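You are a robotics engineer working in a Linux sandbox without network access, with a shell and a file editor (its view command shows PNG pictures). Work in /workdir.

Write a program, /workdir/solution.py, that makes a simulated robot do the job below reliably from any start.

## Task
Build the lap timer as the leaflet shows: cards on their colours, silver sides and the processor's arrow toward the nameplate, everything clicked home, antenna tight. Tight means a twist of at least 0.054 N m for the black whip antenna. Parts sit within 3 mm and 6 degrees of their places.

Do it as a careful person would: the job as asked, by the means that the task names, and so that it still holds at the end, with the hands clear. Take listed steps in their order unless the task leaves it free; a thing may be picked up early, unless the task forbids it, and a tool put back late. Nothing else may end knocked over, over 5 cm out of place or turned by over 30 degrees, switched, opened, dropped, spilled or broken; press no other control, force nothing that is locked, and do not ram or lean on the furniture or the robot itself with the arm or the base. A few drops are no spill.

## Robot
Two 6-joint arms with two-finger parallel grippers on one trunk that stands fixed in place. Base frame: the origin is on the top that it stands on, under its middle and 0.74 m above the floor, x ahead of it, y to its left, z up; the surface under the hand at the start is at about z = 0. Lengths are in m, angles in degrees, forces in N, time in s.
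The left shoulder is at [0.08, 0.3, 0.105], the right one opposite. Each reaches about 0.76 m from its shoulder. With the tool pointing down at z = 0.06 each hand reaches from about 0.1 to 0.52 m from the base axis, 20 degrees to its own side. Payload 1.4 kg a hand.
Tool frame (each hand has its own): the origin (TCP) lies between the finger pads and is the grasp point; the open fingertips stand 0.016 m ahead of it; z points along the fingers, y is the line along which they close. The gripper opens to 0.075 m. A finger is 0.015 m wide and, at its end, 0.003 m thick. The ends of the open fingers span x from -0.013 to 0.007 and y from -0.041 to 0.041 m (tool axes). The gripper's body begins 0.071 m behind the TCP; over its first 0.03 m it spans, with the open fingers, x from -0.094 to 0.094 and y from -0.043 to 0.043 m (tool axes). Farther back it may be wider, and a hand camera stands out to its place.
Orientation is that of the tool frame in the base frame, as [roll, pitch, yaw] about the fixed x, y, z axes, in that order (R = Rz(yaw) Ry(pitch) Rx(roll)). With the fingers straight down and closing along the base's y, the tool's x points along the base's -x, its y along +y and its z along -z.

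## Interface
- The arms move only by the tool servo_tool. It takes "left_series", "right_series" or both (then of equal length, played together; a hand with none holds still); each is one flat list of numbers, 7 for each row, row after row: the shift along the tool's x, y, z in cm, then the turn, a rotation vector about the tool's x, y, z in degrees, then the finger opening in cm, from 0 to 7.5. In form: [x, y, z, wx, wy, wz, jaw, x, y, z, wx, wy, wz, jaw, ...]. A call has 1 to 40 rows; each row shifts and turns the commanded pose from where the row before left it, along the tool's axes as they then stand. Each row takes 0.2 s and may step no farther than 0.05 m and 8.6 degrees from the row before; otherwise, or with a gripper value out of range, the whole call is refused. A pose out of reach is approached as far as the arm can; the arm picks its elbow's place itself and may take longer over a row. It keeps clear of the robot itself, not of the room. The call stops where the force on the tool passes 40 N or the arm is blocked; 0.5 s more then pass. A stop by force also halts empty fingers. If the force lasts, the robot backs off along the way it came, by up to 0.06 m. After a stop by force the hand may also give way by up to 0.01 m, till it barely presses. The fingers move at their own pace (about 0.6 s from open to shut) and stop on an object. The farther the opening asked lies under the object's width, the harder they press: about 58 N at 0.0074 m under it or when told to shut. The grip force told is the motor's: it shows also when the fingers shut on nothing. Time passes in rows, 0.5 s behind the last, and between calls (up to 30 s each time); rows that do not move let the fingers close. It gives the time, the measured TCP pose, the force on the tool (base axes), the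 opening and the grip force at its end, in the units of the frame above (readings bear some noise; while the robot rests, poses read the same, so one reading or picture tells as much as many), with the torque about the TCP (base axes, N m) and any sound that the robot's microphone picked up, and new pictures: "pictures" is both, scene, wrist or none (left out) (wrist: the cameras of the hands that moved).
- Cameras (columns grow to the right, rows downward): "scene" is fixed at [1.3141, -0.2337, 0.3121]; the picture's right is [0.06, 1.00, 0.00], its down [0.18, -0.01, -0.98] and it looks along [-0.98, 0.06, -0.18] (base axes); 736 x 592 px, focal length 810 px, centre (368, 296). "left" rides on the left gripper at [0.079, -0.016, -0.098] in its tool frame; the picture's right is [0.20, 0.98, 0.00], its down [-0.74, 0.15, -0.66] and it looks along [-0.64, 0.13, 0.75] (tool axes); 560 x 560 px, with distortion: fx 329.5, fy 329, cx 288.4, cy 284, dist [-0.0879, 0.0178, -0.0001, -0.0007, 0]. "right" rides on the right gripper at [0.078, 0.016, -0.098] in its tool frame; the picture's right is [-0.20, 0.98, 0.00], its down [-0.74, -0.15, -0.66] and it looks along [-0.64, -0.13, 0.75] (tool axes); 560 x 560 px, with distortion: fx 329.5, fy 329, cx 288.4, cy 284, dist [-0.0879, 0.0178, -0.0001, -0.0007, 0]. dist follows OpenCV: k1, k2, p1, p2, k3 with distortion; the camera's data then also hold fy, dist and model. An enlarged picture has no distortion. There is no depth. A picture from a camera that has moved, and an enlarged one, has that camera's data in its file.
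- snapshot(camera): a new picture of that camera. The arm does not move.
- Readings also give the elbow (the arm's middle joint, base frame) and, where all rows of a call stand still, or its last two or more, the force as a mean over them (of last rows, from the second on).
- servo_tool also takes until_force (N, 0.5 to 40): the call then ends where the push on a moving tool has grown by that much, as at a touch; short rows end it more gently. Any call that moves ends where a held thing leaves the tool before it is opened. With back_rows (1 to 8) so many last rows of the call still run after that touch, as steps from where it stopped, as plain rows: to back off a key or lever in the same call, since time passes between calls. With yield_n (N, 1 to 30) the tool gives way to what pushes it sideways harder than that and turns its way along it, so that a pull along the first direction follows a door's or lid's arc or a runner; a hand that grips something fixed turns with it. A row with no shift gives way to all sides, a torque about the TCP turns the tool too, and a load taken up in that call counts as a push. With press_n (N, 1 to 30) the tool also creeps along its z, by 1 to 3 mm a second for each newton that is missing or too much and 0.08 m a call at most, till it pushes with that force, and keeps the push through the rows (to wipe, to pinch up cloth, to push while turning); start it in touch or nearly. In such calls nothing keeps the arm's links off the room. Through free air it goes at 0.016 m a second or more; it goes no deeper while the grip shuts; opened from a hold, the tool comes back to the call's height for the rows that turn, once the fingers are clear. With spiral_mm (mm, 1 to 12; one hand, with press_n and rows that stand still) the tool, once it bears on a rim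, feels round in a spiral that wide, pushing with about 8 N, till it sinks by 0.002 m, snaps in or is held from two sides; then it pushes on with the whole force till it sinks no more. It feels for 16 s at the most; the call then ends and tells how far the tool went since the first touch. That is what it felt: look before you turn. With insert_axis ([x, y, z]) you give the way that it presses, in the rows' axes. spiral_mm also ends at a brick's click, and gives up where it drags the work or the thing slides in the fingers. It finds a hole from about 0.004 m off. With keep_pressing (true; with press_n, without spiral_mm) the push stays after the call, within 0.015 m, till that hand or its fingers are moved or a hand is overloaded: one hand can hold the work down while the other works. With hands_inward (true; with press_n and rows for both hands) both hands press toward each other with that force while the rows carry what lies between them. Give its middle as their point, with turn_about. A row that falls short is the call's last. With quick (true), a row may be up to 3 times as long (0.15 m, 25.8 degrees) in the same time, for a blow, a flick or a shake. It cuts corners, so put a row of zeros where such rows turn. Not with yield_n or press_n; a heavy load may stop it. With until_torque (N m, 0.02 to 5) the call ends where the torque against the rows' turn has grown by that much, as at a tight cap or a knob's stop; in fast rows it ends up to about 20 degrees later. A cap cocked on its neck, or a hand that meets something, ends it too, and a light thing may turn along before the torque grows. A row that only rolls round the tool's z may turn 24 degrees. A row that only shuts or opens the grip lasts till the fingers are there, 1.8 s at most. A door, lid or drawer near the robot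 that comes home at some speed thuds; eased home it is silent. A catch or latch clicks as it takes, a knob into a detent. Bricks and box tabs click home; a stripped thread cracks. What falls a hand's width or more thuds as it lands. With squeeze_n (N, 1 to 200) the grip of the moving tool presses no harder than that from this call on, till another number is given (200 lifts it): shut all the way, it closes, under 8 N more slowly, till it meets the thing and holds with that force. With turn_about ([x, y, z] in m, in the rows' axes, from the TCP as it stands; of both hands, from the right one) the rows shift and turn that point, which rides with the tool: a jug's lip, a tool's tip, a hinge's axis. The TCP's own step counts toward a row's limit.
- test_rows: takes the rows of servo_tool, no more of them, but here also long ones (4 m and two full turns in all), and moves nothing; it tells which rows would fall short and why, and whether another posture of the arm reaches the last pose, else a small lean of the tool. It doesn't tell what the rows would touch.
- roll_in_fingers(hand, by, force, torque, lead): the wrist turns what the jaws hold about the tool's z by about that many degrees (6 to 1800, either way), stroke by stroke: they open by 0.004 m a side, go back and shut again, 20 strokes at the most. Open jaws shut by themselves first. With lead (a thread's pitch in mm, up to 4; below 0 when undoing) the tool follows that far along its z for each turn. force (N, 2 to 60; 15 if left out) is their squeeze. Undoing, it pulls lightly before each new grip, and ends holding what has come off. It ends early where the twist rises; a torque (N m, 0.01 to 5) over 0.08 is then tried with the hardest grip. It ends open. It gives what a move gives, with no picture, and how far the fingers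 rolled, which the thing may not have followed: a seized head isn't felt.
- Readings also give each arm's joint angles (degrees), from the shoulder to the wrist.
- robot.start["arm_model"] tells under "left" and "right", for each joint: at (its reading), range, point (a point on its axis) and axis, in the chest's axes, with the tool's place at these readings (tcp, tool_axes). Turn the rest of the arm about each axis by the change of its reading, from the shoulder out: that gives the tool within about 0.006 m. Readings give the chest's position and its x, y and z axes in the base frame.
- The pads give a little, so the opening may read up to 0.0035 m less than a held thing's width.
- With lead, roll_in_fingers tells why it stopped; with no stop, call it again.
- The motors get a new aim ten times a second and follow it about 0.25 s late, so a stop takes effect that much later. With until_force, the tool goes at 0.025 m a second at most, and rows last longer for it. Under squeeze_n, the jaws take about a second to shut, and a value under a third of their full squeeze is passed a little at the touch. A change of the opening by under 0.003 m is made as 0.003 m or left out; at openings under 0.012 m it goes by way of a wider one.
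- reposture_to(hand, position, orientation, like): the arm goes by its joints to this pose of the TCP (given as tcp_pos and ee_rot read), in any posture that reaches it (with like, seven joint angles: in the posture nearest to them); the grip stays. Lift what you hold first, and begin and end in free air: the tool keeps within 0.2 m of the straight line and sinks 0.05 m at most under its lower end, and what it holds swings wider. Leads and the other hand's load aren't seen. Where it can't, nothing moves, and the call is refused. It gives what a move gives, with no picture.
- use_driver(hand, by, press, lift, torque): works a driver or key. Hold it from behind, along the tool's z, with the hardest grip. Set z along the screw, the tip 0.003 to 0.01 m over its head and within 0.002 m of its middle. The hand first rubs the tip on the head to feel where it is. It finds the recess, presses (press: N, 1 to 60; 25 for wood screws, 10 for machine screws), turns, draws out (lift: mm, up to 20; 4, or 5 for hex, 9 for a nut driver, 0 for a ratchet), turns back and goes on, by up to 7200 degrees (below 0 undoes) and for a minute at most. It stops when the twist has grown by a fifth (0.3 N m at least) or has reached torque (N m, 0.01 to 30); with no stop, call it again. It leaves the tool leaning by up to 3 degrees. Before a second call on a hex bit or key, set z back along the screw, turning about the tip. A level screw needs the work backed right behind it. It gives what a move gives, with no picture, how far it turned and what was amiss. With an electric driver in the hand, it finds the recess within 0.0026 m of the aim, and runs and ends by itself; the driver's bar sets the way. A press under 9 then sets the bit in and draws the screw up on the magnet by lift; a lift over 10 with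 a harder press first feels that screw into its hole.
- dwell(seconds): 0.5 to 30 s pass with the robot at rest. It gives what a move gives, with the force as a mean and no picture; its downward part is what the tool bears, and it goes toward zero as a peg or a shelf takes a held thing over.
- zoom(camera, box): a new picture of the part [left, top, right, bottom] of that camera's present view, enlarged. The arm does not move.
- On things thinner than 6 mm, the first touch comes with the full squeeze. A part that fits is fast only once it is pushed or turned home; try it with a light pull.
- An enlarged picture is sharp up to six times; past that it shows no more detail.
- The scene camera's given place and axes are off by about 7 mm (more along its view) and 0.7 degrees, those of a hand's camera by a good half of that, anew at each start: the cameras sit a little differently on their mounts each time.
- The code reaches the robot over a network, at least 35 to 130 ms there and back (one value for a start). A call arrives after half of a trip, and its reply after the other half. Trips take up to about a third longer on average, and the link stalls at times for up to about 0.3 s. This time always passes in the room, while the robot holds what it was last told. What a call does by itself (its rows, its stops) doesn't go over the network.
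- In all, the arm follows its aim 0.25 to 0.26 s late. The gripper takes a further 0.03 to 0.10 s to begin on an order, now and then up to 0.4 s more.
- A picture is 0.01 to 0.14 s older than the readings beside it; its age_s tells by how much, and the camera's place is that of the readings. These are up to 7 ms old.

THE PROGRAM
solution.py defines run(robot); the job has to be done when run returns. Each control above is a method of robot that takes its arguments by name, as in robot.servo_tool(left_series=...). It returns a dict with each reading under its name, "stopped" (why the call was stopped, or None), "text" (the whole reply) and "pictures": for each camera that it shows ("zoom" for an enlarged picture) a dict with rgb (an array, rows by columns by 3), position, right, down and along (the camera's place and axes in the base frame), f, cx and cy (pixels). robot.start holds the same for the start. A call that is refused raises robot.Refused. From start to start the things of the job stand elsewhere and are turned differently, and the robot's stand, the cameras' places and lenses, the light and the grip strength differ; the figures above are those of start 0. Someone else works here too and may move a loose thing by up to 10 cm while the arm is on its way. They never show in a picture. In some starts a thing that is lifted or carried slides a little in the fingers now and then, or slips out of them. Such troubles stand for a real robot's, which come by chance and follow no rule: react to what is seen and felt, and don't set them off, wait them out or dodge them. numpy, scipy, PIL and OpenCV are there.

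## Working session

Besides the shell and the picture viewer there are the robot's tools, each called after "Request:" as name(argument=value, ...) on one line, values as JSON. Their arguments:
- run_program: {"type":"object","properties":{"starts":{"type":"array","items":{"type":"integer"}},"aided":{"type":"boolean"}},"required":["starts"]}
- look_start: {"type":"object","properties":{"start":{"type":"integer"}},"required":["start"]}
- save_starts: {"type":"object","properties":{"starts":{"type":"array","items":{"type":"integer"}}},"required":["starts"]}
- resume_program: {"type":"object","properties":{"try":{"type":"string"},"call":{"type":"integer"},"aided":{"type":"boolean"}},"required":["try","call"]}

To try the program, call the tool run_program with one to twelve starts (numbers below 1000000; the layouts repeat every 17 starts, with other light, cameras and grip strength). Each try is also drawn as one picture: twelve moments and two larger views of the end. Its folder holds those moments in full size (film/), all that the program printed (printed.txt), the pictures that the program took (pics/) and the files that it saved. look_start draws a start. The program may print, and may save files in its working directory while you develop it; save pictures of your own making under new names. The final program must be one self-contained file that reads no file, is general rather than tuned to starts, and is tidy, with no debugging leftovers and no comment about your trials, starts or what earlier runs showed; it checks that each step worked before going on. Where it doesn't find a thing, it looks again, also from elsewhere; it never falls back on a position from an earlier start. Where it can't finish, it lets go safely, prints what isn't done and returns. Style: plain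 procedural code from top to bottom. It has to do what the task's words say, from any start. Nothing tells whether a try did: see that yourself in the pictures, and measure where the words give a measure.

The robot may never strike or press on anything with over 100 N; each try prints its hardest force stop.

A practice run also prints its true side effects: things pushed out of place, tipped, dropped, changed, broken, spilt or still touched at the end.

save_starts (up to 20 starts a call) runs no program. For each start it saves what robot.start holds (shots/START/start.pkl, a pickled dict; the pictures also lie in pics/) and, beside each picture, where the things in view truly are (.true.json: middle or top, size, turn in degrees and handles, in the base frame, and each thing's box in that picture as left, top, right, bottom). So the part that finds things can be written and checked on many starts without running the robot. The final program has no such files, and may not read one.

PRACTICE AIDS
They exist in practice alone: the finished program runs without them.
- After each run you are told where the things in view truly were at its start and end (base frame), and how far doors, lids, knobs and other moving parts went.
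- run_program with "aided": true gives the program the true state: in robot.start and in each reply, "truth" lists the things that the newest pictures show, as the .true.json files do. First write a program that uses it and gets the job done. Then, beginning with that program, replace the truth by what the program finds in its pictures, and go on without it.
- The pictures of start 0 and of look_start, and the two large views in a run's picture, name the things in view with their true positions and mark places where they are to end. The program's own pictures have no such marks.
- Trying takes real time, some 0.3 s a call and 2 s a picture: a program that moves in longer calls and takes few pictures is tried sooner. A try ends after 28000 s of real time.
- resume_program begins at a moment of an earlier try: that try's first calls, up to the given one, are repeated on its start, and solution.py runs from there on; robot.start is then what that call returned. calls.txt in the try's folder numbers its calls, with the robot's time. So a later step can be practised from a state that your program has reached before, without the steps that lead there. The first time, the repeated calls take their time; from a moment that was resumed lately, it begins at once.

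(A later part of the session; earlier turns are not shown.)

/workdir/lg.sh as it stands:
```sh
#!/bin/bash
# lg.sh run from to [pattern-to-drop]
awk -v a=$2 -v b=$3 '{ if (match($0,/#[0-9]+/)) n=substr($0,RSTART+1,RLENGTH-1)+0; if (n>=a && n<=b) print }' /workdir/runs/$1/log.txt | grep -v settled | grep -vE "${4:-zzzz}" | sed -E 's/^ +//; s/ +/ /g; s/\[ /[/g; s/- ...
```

```bash
cd /workdir; ./lg.sh 034_start64 25 145 | cut -c1-170
```

```text
#25 t22 7r [3.5 124 -4.4 -6.4 -0.3 -34.3] j0 -> (186,-145,181 h-130 s166) g0.0 F[1.2 -2.7 -2.1] Mz0.11 sl10 
#26 t23 2r [-2.6 -0.3 0.2 0.1 0.2 -0.1] j0 -> (187,-144,180 h-129 s167) g0.0 F[0.4 -0.8 -1.5] Mz0.05 sl10 
#27 look card stand d4 dr1.00 q 0.90 OK [7.3 2.8 -0.6 0.7 -0.1 0 ] | err [1.1 -1.3 -0.7] yaw 1.6 tilt 0.0/0
#29 find parts stand q 0.93 0.92 0.51 0.92 FOUND (211,18,0 h2 s0) | err [-2.9 -5.9 0 ] yaw 0.8 tilt 0.0/0
#30 find processor q 0.38 0.88 0.43 0.40 FOUND (246,117,0 h-87 s0) | err [-4.2 -3.2 0 ] yaw 2.0 tilt 0.0/0
#31 find cover q 0.69 0.42 0.34 0.32 FOUND (662,-127,0 h74 s0) | err [3.7 4.7 0 ] yaw 1.3 tilt 0.0/0
>travel (95,-103,180 h-100 s166) 
#32 t29 5r [-1.9 102.5 -6 -8.2 -2 -28.9] j0 -> (100,-97,182 h-100 s165) g0.0 F[1.4 1.2 3.9] Mz0.00 sl11 
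#33 t30 2r [0.5 3.4 -0.3 -0.3 0.2 -0.2] j0 -> (97,-96,182 h-99 s166) g0.0 F[1 -3.4 -3.6] Mz0.07 sl11 
#34 look parts stand d4 dr1.00 q 0.93 OK [4.1 4.4 3.1 0.8 -0.2 0 ] | err [-1.8 -5.2 0 ] yaw 0.9 tilt 0.0/0
#35 look base d4 dr0.15 q 0.75 OK [-6.6 -2.6 0.4 0 0 -0.5] | err [-3.7 0.1 -0.1] yaw 0.9 tilt 0.0/0
#36 look leaflet d4 dr0.15 q 0.70 0.70 OK [3.6 -1.4 0.7 0 -0.1 -0.9] | err [-10.3 2.7 -0.5] yaw 1.7 tilt 0.0/0
>travel (163,-18,270 h-110 s147) 
#38 t33 5r [-127.4 -51.3 -49.7 4.4 -19.7 9.8] j0 -> (166,-14,278 h-110 s146) g0.0 F[1.2 0.9 2.7] Mz0.02 sl14 
#39 t34 2r [0 -1.2 1.8 0.3 0 0 ] j0 -> (170,-13,278 h-110 s145) g0.0 F[-1.7 -1.8 -3 ] Mz0.00 sl14 
#40 look base d4 dr1.00 q 0.69 0.69 OK [-5.6 3.7 -3 0.4 0.1 -0.6] | err [-2 0.3 -0.1] yaw 0.6 tilt 0.0/0
#41 look leaflet d4 dr0.15 q 0.69 0.70 OK [2.6 0.1 1.9 0.1 -0.1 -0.4] | err [-8.6 2.3 -0.5] yaw 1.4 tilt 0.0/0
>travel (290,-107,270 h-140 s147) 
#43 t36 6r [11.5 -162.1 1.7 17.1 1.1 25.1] j0 -> (300,-107,273 h-140 s146) g0.0 F[1.4 3.5 4.8] Mz-0.09 sl15 
#44 t37 2r [-0.4 -0.6 -0.9 0.2 0 0.2] j0 -> (300,-107,272 h-140 s146) g0.0 F[-0.7 0.1 -0.7] Mz0.02 sl15 
#45 look base d4 dr1.00 q 0.47 0.77 OK [10.7 2.6 -1.9 0.7 -0.7 0.2] | err [-4.1 0 -0.1] yaw 0.5 tilt 0.0/0
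#46 look leaflet d4 dr0.15 q 0.61 0.62 0.62 0.62 0.62 0.60 0.64 OK [1.2 -0.7 -0.3 -0.1 -0.1 0.5] | err [-7.9 1.8 -0.5] yaw 1.9 tilt 0.0/0
>travel (355,-248,270 h-170 s147) 
#48 t40 5r [11.7 -157.7 -6.1 16.5 1.6 24.5] j0 -> (362,-250,276 h-170 s147) g0.0 F[-2.4 -0.5 -3.9] Mz0.00 sl13 
#49 t41 2r [2.4 -0.9 0.3 -0.1 0.2 -0.2] j0 -> (361,-252,276 h-170 s147) g0.0 F[0.4 0 0.5] Mz-0.02 sl13 
>travel (332,-427,270 h155 s147) 
#51 t43 6r [13.1 -184.9 -2 19.1 0.9 29 ] j0 -> (331,-434,277 h156 s147) g0.0 F[-3.1 2.5 -6 ] Mz-0.07 sl13 
#52 t44 2r [-0.4 2.8 2.3 0.2 -0.1 0.4] j0 -> (332,-433,275 h156 s147) g0.0 F[0.3 -1.4 1.8] Mz-0.01 sl13 
error [5.8 4.2 1.8 -1.7 0 0.6] blocked 26085
>bring_base @53
>plan_slide 
slide 14 (453,16,0 h-174 s0) (293,-124,0 h-159 s0)
>slide_base 
>grip base 
>travel (458,-3,83 h-174 s158) 
#54 t52 18r [30.6 473.5 195.6 -14.8 9.1 -28 ] j26 -> (465,-5,84 h-173 s157) g26.1 F[-7.2 -5.6 -3.2] Mz-0.03 sl23 
#55 t52 2r [0 2.3 -2.4 0 -0.3 0.1] j26 -> (466,-2,84 h-173 s156) g26.1 F[-3.2 -3.2 -1.4] Mz0.04 sl24 
#56 look base d5 dr1.00 q 0.88 OK [0.8 -4.4 -0.2 -0.2 0.4 0.1] | err [-4.8 1.6 -0.1] yaw 0.5 tilt 0.0/0
#57 t54 3r [2.7 3.9 19.6 -0.3 -0.2 -0.3] j26 -> (470,4,71 h-173 s156) g26.1 F[7.5 5.5 2.4] Mz0.03 sl26 
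#58 look base d1 dr0.22 q 0.75 OK [0.2 -0.6 0.8 -0.1 0 0 ] | err [-4.9 1.8 -0.1] yaw 0.6 tilt 0.0/0
>close_in base 
#59 t56 5r [1.9 -1 26.8 0.1 0.3 -0.1] j26 -> (479,3,48 h-173 s156) g26.1 F[0 1 0.8] Mz-0.05 sl28 
#60 look base d1 dr0.25 q 0.73 0.73 OK [-1.5 1.8 -0.5 -0.2 0 -0.2] | err [-4.4 1.3 -0.1] yaw 0.5 tilt 0.0/0
#61 t57 2r [-0.1 -1.7 3.5 -0.1 0.6 0 ] j26 -> (481,2,44 h-173 s157) g26.1 F[-2.3 -1.3 -0.7] Mz0.00 sl27 
#62 look base d1 dr0.18 q 0.70 0.70 OK [0.4 -0.2 0 0.1 0 -0.1] | err [-4.6 1.4 -0.1] yaw 0.4 tilt 0.0/0
#63 t58 1r [0 0 0 0 0 0] j0 -> (482,2,44 h-173 s157) g9.3 F[0 0.1 1.4] Mz0.01 sl27 
#64 t60 5r [-16.3 -24 7.5 0.1 0.1 0 ] j0 -> (487,-6,44 h-172 s158) g9.3 F[-5.9 0.5 -0.1] Mz-0.06 sl26 
#65 t62 6r [-9.7 -35.4 3.6 2.1 -1.6 0.6] j0 -> (501,-29,44 h-173 s157) g9.3 F[0.3 6.1 0.4] Mz-0.04 sl31 
#66 t63 6r [-3.9 -5.7 1 -3.3 0.2 -13.7] j0 -> (514,-46,43 h-160 s156) g9.3 F[-6.7 -3 -1.7] Mz-0.29 sl30 
#67 t65 5r [26.6 2.2 -12.6 -2.5 0.5 -2.2] j0 -> (507,-52,43 h-158 s154) g9.3 F[5.4 4.1 -1.3] Mz-0.18 sl42 
#68 t67 7r [34.7 13.2 -17.5 -1.3 3.4 -0.1] j0 -> (472,-65,43 h-158 s156) g9.3 F[5 1.8 -2.4] Mz-0.15 sl43 
#69 t68 5r [25.5 0.9 -11.8 -1.5 0.6 -0.2] j0 -> (443,-75,43 h-158 s158) g9.3 F[5.5 2.4 -3.6] Mz-0.13 sl45 
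#70 t70 4r [14.2 7.3 -6.9 -0.7 -1 0.2] j0 -> (423,-79,43 h-157 s158) g9.3 F[4.3 0.2 -4 ] Mz-0.03 sl47 
#71 t71 4r [20 -7.4 -8.9 -0.2 -1.2 0.7] j0 -> (400,-92,43 h-157 s158) g9.3 F[5.3 2.3 -4.6] Mz-0.07 sl49 
#72 t72 3r [12.5 4.1 -6.2 0.3 -1.1 0.7] j0 -> (384,-98,43 h-158 s158) g9.3 F[4.3 1.5 -6.1] Mz-0.02 sl50 
#73 t74 4r [13.4 11.2 -6.7 0.1 -1.1 0.1] j0 -> (362,-98,43 h-158 s158) g9.3 F[3.1 0.6 -5.6] Mz-0.04 sl51 
#74 t75 4r [19.2 -8.3 -8.8 -0.8 -0.9 0 ] j0 -> (339,-111,43 h-158 s158) g9.3 F[-1.8 -1.5 -7.4] Mz0.03 sl53 
#75 t76 3r [11.5 2.9 -6.1 0.3 -0.7 0.4] j0 -> (327,-117,43 h-158 s158) g9.3 F[2.8 1.4 -7.4] Mz-0.03 sl53 
#76 t78 4r [6.2 -15 -3.5 0 -0.7 0.1] j0 -> (319,-134,43 h-158 s158) g9.3 F[2.3 2 -6.6] Mz-0.09 sl52 
#77 t79 2r [-6.4 -2.4 1.1 0.3 -1.2 -0.1] j0 -> (320,-135,43 h-158 s158) g9.3 F[-0.5 2 -7.3] Mz-0.09 sl52 
#78 t80 4r [23.5 -3.8 9.6 0.8 5.1 -0.3] j0 -> (319,-135,42 h-158 s158) g9.3 F[0.2 1.6 0.6] Mz-0.06 sl52 
>let_go 
#79 t81 1r [0 0 0 0 0 0] j23 -> (319,-136,42 h-158 s159) g23.2 F[-1.2 -1.2 0.5] Mz0.00 sl52 
#80 t82 4r [-0.2 -0.5 -18 0 0 0 ] j23 -> (312,-139,55 h-158 s159) g23.2 F[-0.4 -1.2 -1.1] Mz0.02 sl49 
#81 t84 3r [-4.4 -0.5 -23.2 0 0 0 ] j23 -> (309,-141,78 h-158 s159) g23.2 F[3.8 1.4 0.6] Mz0.06 sl43 
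#82 look base d15 dr1.00 q 0.85 OK [-0.3 -0.4 -2.8 0.3 -0.2 0.2] | err [-4.3 0.3 -0.1] yaw 1.6 tilt 0.0/0
>move_part ('red card', True) @82
>plan_move red card 
grasp [0 -1.3 39.9] lean 8 z[0 1.3 -9.9] w28 -> base (-70,19,24 h0 s0)
>grip red card 
>travel (331,-212,92 h-71 s172) 
#83 t85 2r [-12.2 -0.2 -26.3 -1.1 -5.9 0.5] j44 -> (311,-140,108 h-158 s153) g44.4 F[4.5 1.2 2.5] Mz0.04 sl44 
#84 t89 17r [41.8 -65.4 -16.6 -15.7 9.4 -86.7] j44 -> (336,-212,122 h-70 s171) g44.4 F[0.8 0.9 0.4] Mz-0.07 sl20 
#85 t90 2r [3.7 1.3 29.5 -6.2 0.2 0.5] j44 -> (338,-213,93 h-71 s174) g44.4 F[-6.4 -0.9 -2.5] Mz-0.07 sl20 
#86 t91 2r [-1.3 0.4 1 0 0.2 0.1] j44 -> (338,-212,93 h-71 s174) g44.4 F[0.5 0.3 0.3] Mz0.03 sl20 
#87 look card stand d5 dr1.00 q 0.89 OK [-4.9 2.9 -0.3 -0.3 0.2 0.2] | err [-1.1 -0.6 -0.7] yaw 1.7 tilt 0.0/0
#88 look red card d2 dr0.15 q 0.93 OK [-0.3 0.3 0.2 0.4 0 0.1] | err [-0.8 -1.7 0.1] yaw 1.8 tilt 0.4/0
#89 t93 4r [-6 5.6 23.3 -0.1 -0.3 -0.3] j44 -> (329,-205,68 h-70 s174) g44.4 F[2.3 0 -0.3] Mz0.00 sl25 
#90 look red card d1 dr0.27 q 0.92 OK [0.3 0.4 0.1 0 -0.1 -0.1] | err [-0.9 -1.7 0.2] yaw 1.7 tilt 0.4/0
>close_in red card 
#91 t94 4r [-0.4 -0.8 20.1 0.3 -0.2 0.2] j44 -> (331,-202,50 h-70 s174) g44.4 F[0.4 -0.1 1.5] Mz-0.02 sl30 
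#92 look red card d1 dr0.25 q 0.78 OK [0.1 -0.1 -0.5 -0.3 0.2 -0.1] | err [-0.8 -1.6 0 ] yaw 1.6 tilt 0.1/0
#93 t95 2r [0.1 1 1.8 -0.2 0.5 0.1] j44 -> (330,-203,48 h-71 s174) g44.4 F[0.7 -0.5 2 ] Mz0.02 sl30 
#94 look red card d1 dr0.16 q 0.78 OK [-0.2 0.4 -0.1 0 0.1 0.1] | err [-0.8 -1.6 0 ] yaw 1.8 tilt 0.1/0
#95 t96 1r [0 0 0 0 0 0] j0 -> (330,-203,48 h-71 s174) g27.0 F[1.4 0.3 2 ] Mz0.00 sl30 
>lift red card 
#96 t98 5r [-1.7 -0.1 -15.9 0 0 0 ] j0 -> (326,-203,60 h-71 s174) g27.0 F[-0.5 -0.1 -1.6] Mz-0.01 sl27 
#97 t99 3r [-1.6 0 -14.9 0 0 0 ] j0 -> (327,-203,75 h-71 s174) g27.0 F[-0.2 -1 -0.5] Mz0.04 sl23 
#98 look red card d2 dr0.28 q 0.68 0.74 OK [0.4 2.2 0 0.2 -0.1 0 ] | inbase est [-4.4 87.3 51.8] true [-4.3 84.6 52 ] yaw 177.3/177.0 tilt 0.6/0
>plan_move red card 
grasp [0.2 -2.2 40.7] lean 8 z[0 1.4 -9.9] w28 -> base (-70,19,24 h0 s0)
>put red card 
>travel (358,-115,122 h111 s172) 
#99 t101 4r [-6.3 -4.8 -59.5 12.9 -1 -1.3] j0 -> (328,-204,137 h-70 s165) g27.0 F[0.8 -0.8 -2.2] Mz0.04 sl23 
#100 t110 40r [-37.4 101.1 11.8 8.2 9.7 153.8] j0 -> (338,-124,126 h135 s172) g27.0 F[-3.8 -2.6 -2.2] Mz0.08 sl10 
#101 t111 6r [-3.2 24.9 5.5 2 -1.9 22.8] j0 -> (359,-112,121 h112 s170) g27.0 F[-1.5 -1.5 0.8] Mz0.07 sl8 
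#102 t112 2r [-0.9 -0.1 2.5 0.2 -0.3 0 ] j0 -> (360,-113,120 h112 s170) g27.0 F[1.2 0.6 0.7] Mz0.02 sl9 
#103 look base d5 dr1.00 q 0.79 OK [-3.3 2.5 3.7 -0.4 0.1 0.2] | err [-2.6 -0.4 -0.1] yaw 1.6 tilt 0.0/0
#104 look red card d2 dr0.15 q 0.76 OK [0 0 0 0 0 0] | inbase est [-68.2 16.2 96.5] true [-68.3 14.2 97 ] yaw -0.0/0.0 tilt 0.6/1
#105 t114 4r [0.2 1.7 19.2 0.2 0.6 0 ] j0 -> (362,-114,101 h112 s170) g27.0 F[0.8 1.9 0.4] Mz-0.01 sl13 
#106 look base d1 dr0.24 q 0.83 OK [-0.4 0.7 0.1 -0.1 0.2 -0.2] | err [-2.5 -0.7 -0.1] yaw 1.5 tilt 0.0/0
#106 look red card d2 dr0.15 q 0.65 0.66 OK [0 0 0 0 0 0] | inbase est [-70.2 17 77 ] true [-70.1 14.9 78 ] yaw -0.1/0.0 tilt 0.3/1
#107 t116 4r [1.1 -0.4 19.3 0 0.3 -0.1] j0 -> (365,-117,82 h112 s170) g27.0 F[0.3 1.1 0 ] Mz0.00 sl17 
#108 look base d1 dr0.22 q 0.80 OK [0.2 -0.5 -0.3 0 0 0 ] | err [-2.6 -0.6 -0.1] yaw 1.5 tilt 0.0/0
#108 look red card d2 dr0.15 q 0.65 0.64 OK [0 0 0 0 0 0] | inbase est [-71.3 20.6 58.9] true [-71.9 18.7 60 ] yaw -0.2/0.0 tilt 0.4/1
#109 t117 2r [2.5 -1.3 5.7 0.2 0.3 -0.2] j0 -> (362,-116,75 h112 s171) g27.0 F[5 3.9 1.3] Mz0.02 sl19 
#110 look base d1 dr0.20 q 0.79 OK [-0.3 -0.4 0.4 0 0.1 -0.1] | err [-2.6 -0.5 -0.1] yaw 1.5 tilt 0.0/0
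#110 look red card d2 dr0.15 q 0.62 0.62 OK [0 0 0 0 0 0] | inbase est [-68.6 19.3 51 ] true [-69.1 17.7 52 ] yaw 0.2/0.0 tilt 0.5/1
#111 t118 2r [0.2 1.2 -0.9 -0.4 -0.2 0.3] j0 -> (363,-116,74 h112 s170) g27.0 F[-0.7 -1 -0.7] Mz-0.01 sl19 
#112 look base d1 dr0.15 q 0.79 OK [0.1 0.2 -0.2 0.1 0 0.1] | err [-2.6 -0.5 -0.1] yaw 1.5 tilt 0.0/0
#112 look red card d2 dr0.15 q 0.64 0.64 OK [0 0 0 0 0 0] | inbase est [-70.3 19.3 50.9] true [-70.1 18 52 ] yaw 0.2/0.0 tilt 0.2/0
#113 t120 4r [1.6 -0.3 7 -0.1 -0.2 0.2] j0 -> (363,-116,70 h112 s170) g27.0 F[1.4 1.8 2.3] Mz0.00 sl20 
#114 look base d1 dr0.17 q 0.78 OK [0.2 -0.5 -0.1 0 0 0.1] | err [-2.8 -0.3 -0.1] yaw 0.6 tilt 0.0/0
#114 look red card d2 dr0.15 q 0.54 0.54 0.62 0.79 OK [0 6 3.2 14.8 0.1 -0.1] | inbase est [-70.4 21.4 49.4] true [-69.7 19.3 48 ] yaw -0.1/-1.0 tilt 14.6/0
PRINT red card: the red card has missed the mouth of its socket
>back_off 
#115 t122 5r [-3.3 0.2 -19.7 0 0 0 ] j0 -> (362,-116,82 h112 s170) g27.0 F[0.7 0.2 -0.9] Mz0.00 sl17 
>move_part ('red card', True) @115
>plan_move red card 
grasp [0.1 1.6 38.4] lean 7 z[0 -1.2 -9.9] w28 -> card stand (-25,0,7 h180 s0)
>put red card 
>travel (327,-206,102 h109 s173) 
#116 t124 2r [-5.7 1.3 -34.5 -5.9 0.7 1 ] j0 -> (363,-116,118 h111 s169) g27.0 F[-0.8 0.3 -0.4] Mz0.02 sl16 
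#117 t126 6r [-75.3 -62.7 -11.1 0.2 12.6 2.5] j0 -> (331,-208,134 h110 s173) g27.0 F[1.6 0.5 1.3] Mz-0.04 sl17 
#118 t126 2r [-1.7 -2.6 31.3 6.3 1.6 0.5] j0 -> (329,-209,103 h109 s175) g27.0 F[-0.2 0 1.9] Mz0.06 sl17 
#119 t127 2r [0.5 2.3 0.4 0.2 -0.2 0 ] j0 -> (329,-208,101 h109 s175) g27.0 F[-4.5 -1 -2.5] Mz-0.07 sl17 
#120 look card stand d5 dr1.00 q 0.80 OK [-3.4 4.8 -2.5 0 0.3 0 ] | err [-1.9 0.9 -0.7] yaw 1.7 tilt 0.0/0
#121 look red card d2 dr0.15 q 0.80 OK [0 0 0 0 0 0] | inbase est [-7.6 90.3 82.7] true [-7.2 87.4 82 ] yaw -2.9/-4.0 tilt 0.4/15
#122 t129 4r [2.6 -2.7 23.1 0.3 -0.2 0.1] j0 -> (328,-204,78 h109 s175) g27.0 F[-0.3 -0.7 0.2] Mz0.01 sl23 
#123 look card stand d1 dr0.25 q 0.85 OK [0.2 -0.1 0.1 -0.1 0 0 ] | err [-1.9 1 -0.7] yaw 1.6 tilt 0.0/0
#123 look red card d2 dr0.15 q 0.80 OK [0 0 0 0 0 0] | inbase est [-6.8 86.4 60 ] true [-6.4 83.9 59 ] yaw -2.8/-4.0 tilt 0.3/15
#124 t131 4r [-0.7 -1.7 16.7 0.1 -0.3 0.2] j0 -> (325,-203,63 h109 s175) g27.0 F[0.2 -0.7 1.2] Mz-0.01 sl26 
#125 look card stand d1 dr0.22 q 0.90 OK [0.2 0.2 0.1 0 0 0 ] | err [-1.8 1.1 -0.7] yaw 1.6 tilt 0.0/0
#125 look red card d2 dr0.15 q 0.79 OK [0 0 0 0 0 0] | inbase est [-5.3 84.3 44.9] true [-4.9 82.2 44 ] yaw -3.3/-4.0 tilt 0.1/15
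#126 t132 2r [-1.8 -0.1 6.5 0 -0.1 -0.3] j0 -> (326,-204,56 h109 s175) g27.0 F[-0.4 -0.3 0.4] Mz-0.03 sl27 
#127 look card stand d1 dr0.19 q 0.90 OK [-0.1 -0.8 0 0 0 0 ] | err [-1.8 0.7 -0.7] yaw 1.6 tilt 0.0/0
#127 look red card d2 dr0.15 q 0.80 OK [0 0 0 0 0 0] | inbase est [-5.2 85.4 37.6] true [-4.9 82.2 37 ] yaw -3.0/-4.0 tilt 0.2/14
#128 t134 7r [-1.8 -0.1 15.5 -0.2 0 -0.1] j0 -> (326,-204,44 h109 s175) g27.0 F[0.6 -0.1 3.3] Mz-0.03 sl30 
#129 t135 2r [0.4 0 -4.2 0 0 0 ] j0 -> (326,-204,45 h109 s175) g27.0 F[0.5 0.1 1.1] Mz0.01 sl30 
#130 look card stand d1 dr0.20 q 0.84 OK [0.2 0.7 0.1 0 0 0 ] | err [-1.8 1 -0.7] yaw 1.6 tilt 0.0/0
#130 look red card d2 dr0.15 q 0.76 OK [0 0 0 0 0 0] | inbase est [-5.6 85.2 26.4] true [-5.8 82.6 25 ] yaw -3.0/-4.0 tilt 0.1/14
>let_go 
#131 t136 1r [0 0 0 0 0 0] j41 -> (325,-204,44 h109 s175) g40.9 F[1 -0.4 1.5] Mz-0.04 sl30 
#132 t138 4r [-0.7 -0.1 -18 0 0 0 ] j41 -> (323,-206,59 h109 s175) g40.9 F[1 0.1 -1.4] Mz-0.04 sl27 
#133 t139 3r [0.6 -0.3 -23.9 0 0 0 ] j41 -> (325,-207,83 h109 s175) g40.9 F[-0.3 0.5 -1.1] Mz0.01 sl21 
#134 look card stand d5 dr0.32 q 0.83 OK [-0.5 -1.1 0 0.2 0 -0.2] | err [-1.8 -0.2 -0.7] yaw 1.5 tilt 0.0/0
#135 look red card d2 dr0.15 q 0.38 0.44 0.43 0.43 0.33 0.41 0.33 FAIL [0 0 0 0 0 0] | err [-9.5 20.9 16 ] yaw 0.5 tilt 0.0/107
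#136 look red card d6 dr0.15 q 0.45 0.52 0.50 0.48 0.51 0.48 0.28 OK [-1.4 3.7 17.5 -5.8 -0.1 0.3] | err [-7.1 16.9 33.1] yaw 0.8 tilt 5.8/107
>move_part ('red card', True) @136
>plan_move red card 
grasp [1.3 0 39.9] lean 8 z[-1.3 0 -9.9] w8 -> base (-70,19,24 h0 s0)
>grip red card 
>travel (322,-217,108 h-162 s171) 
#137 t141 2r [1.9 1.3 -26.8 -5.8 -1.3 -0.5] j24 -> (328,-208,110 h110 s174) g24.1 F[-1.1 0.7 -2.3] Mz-0.02 sl21 
#138 t145 14r [-4.1 -17.5 -25.6 -5.4 -5.7 -90 ] j24 -> (321,-218,136 h-162 s167) g24.1 F[-4.1 -2 -3.9] Mz-0.03 sl22 
#139 t146 2r [1.1 -2.5 28.2 -0.7 5.7 0.1] j24 -> (327,-216,110 h-161 s171) g24.1 F[-1.9 -0.3 -1 ] Mz-0.05 sl23 
#140 t147 2r [1.7 -0.5 1.7 -0.2 0.6 0.6] j24 -> (327,-217,110 h-161 s171) g24.1 F[-0.3 0.3 -0.2] Mz0.00 sl23 
#141 look card stand d5 dr1.00 q 0.68 0.68 OK [-0.4 0 -0.5 0 0.1 -0.1] | err [-1.9 -0.2 -0.7] yaw 1.4 tilt 0.0/0
#142 look red card d2 dr0.15 q 0.11 0.12 0.30 0.28 0.21 0.19 0.19 FAIL [0 0 0 0 0 0] | err [-7.2 16.9 33.1] yaw 0.8 tilt 5.8/107
#143 look red card d6 dr0.15 q 0.12 0.13 0.22 0.35 0.06 0.21 0.20 FAIL [0 0 0 0 0 0] | err [-7.2 16.9 33.1] yaw 0.8 tilt 5.8/107
PRINT red card: the red card is not where it was
>back_off 
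>let_go 
#144 t148 1r [0 0 0 0 0 0] j24 -> (327,-217,110 h-161 s171) g24.1 F[-0.1 0.7 0.2] Mz-0.05 sl23 
#145 t150 4r [0.1 -0.6 -18 0 0 0 ] j24 -> (325,-220,124 h-161 s172) g24.1 F[-0.2 0 -3.2] Mz-0.07 sl19 
```

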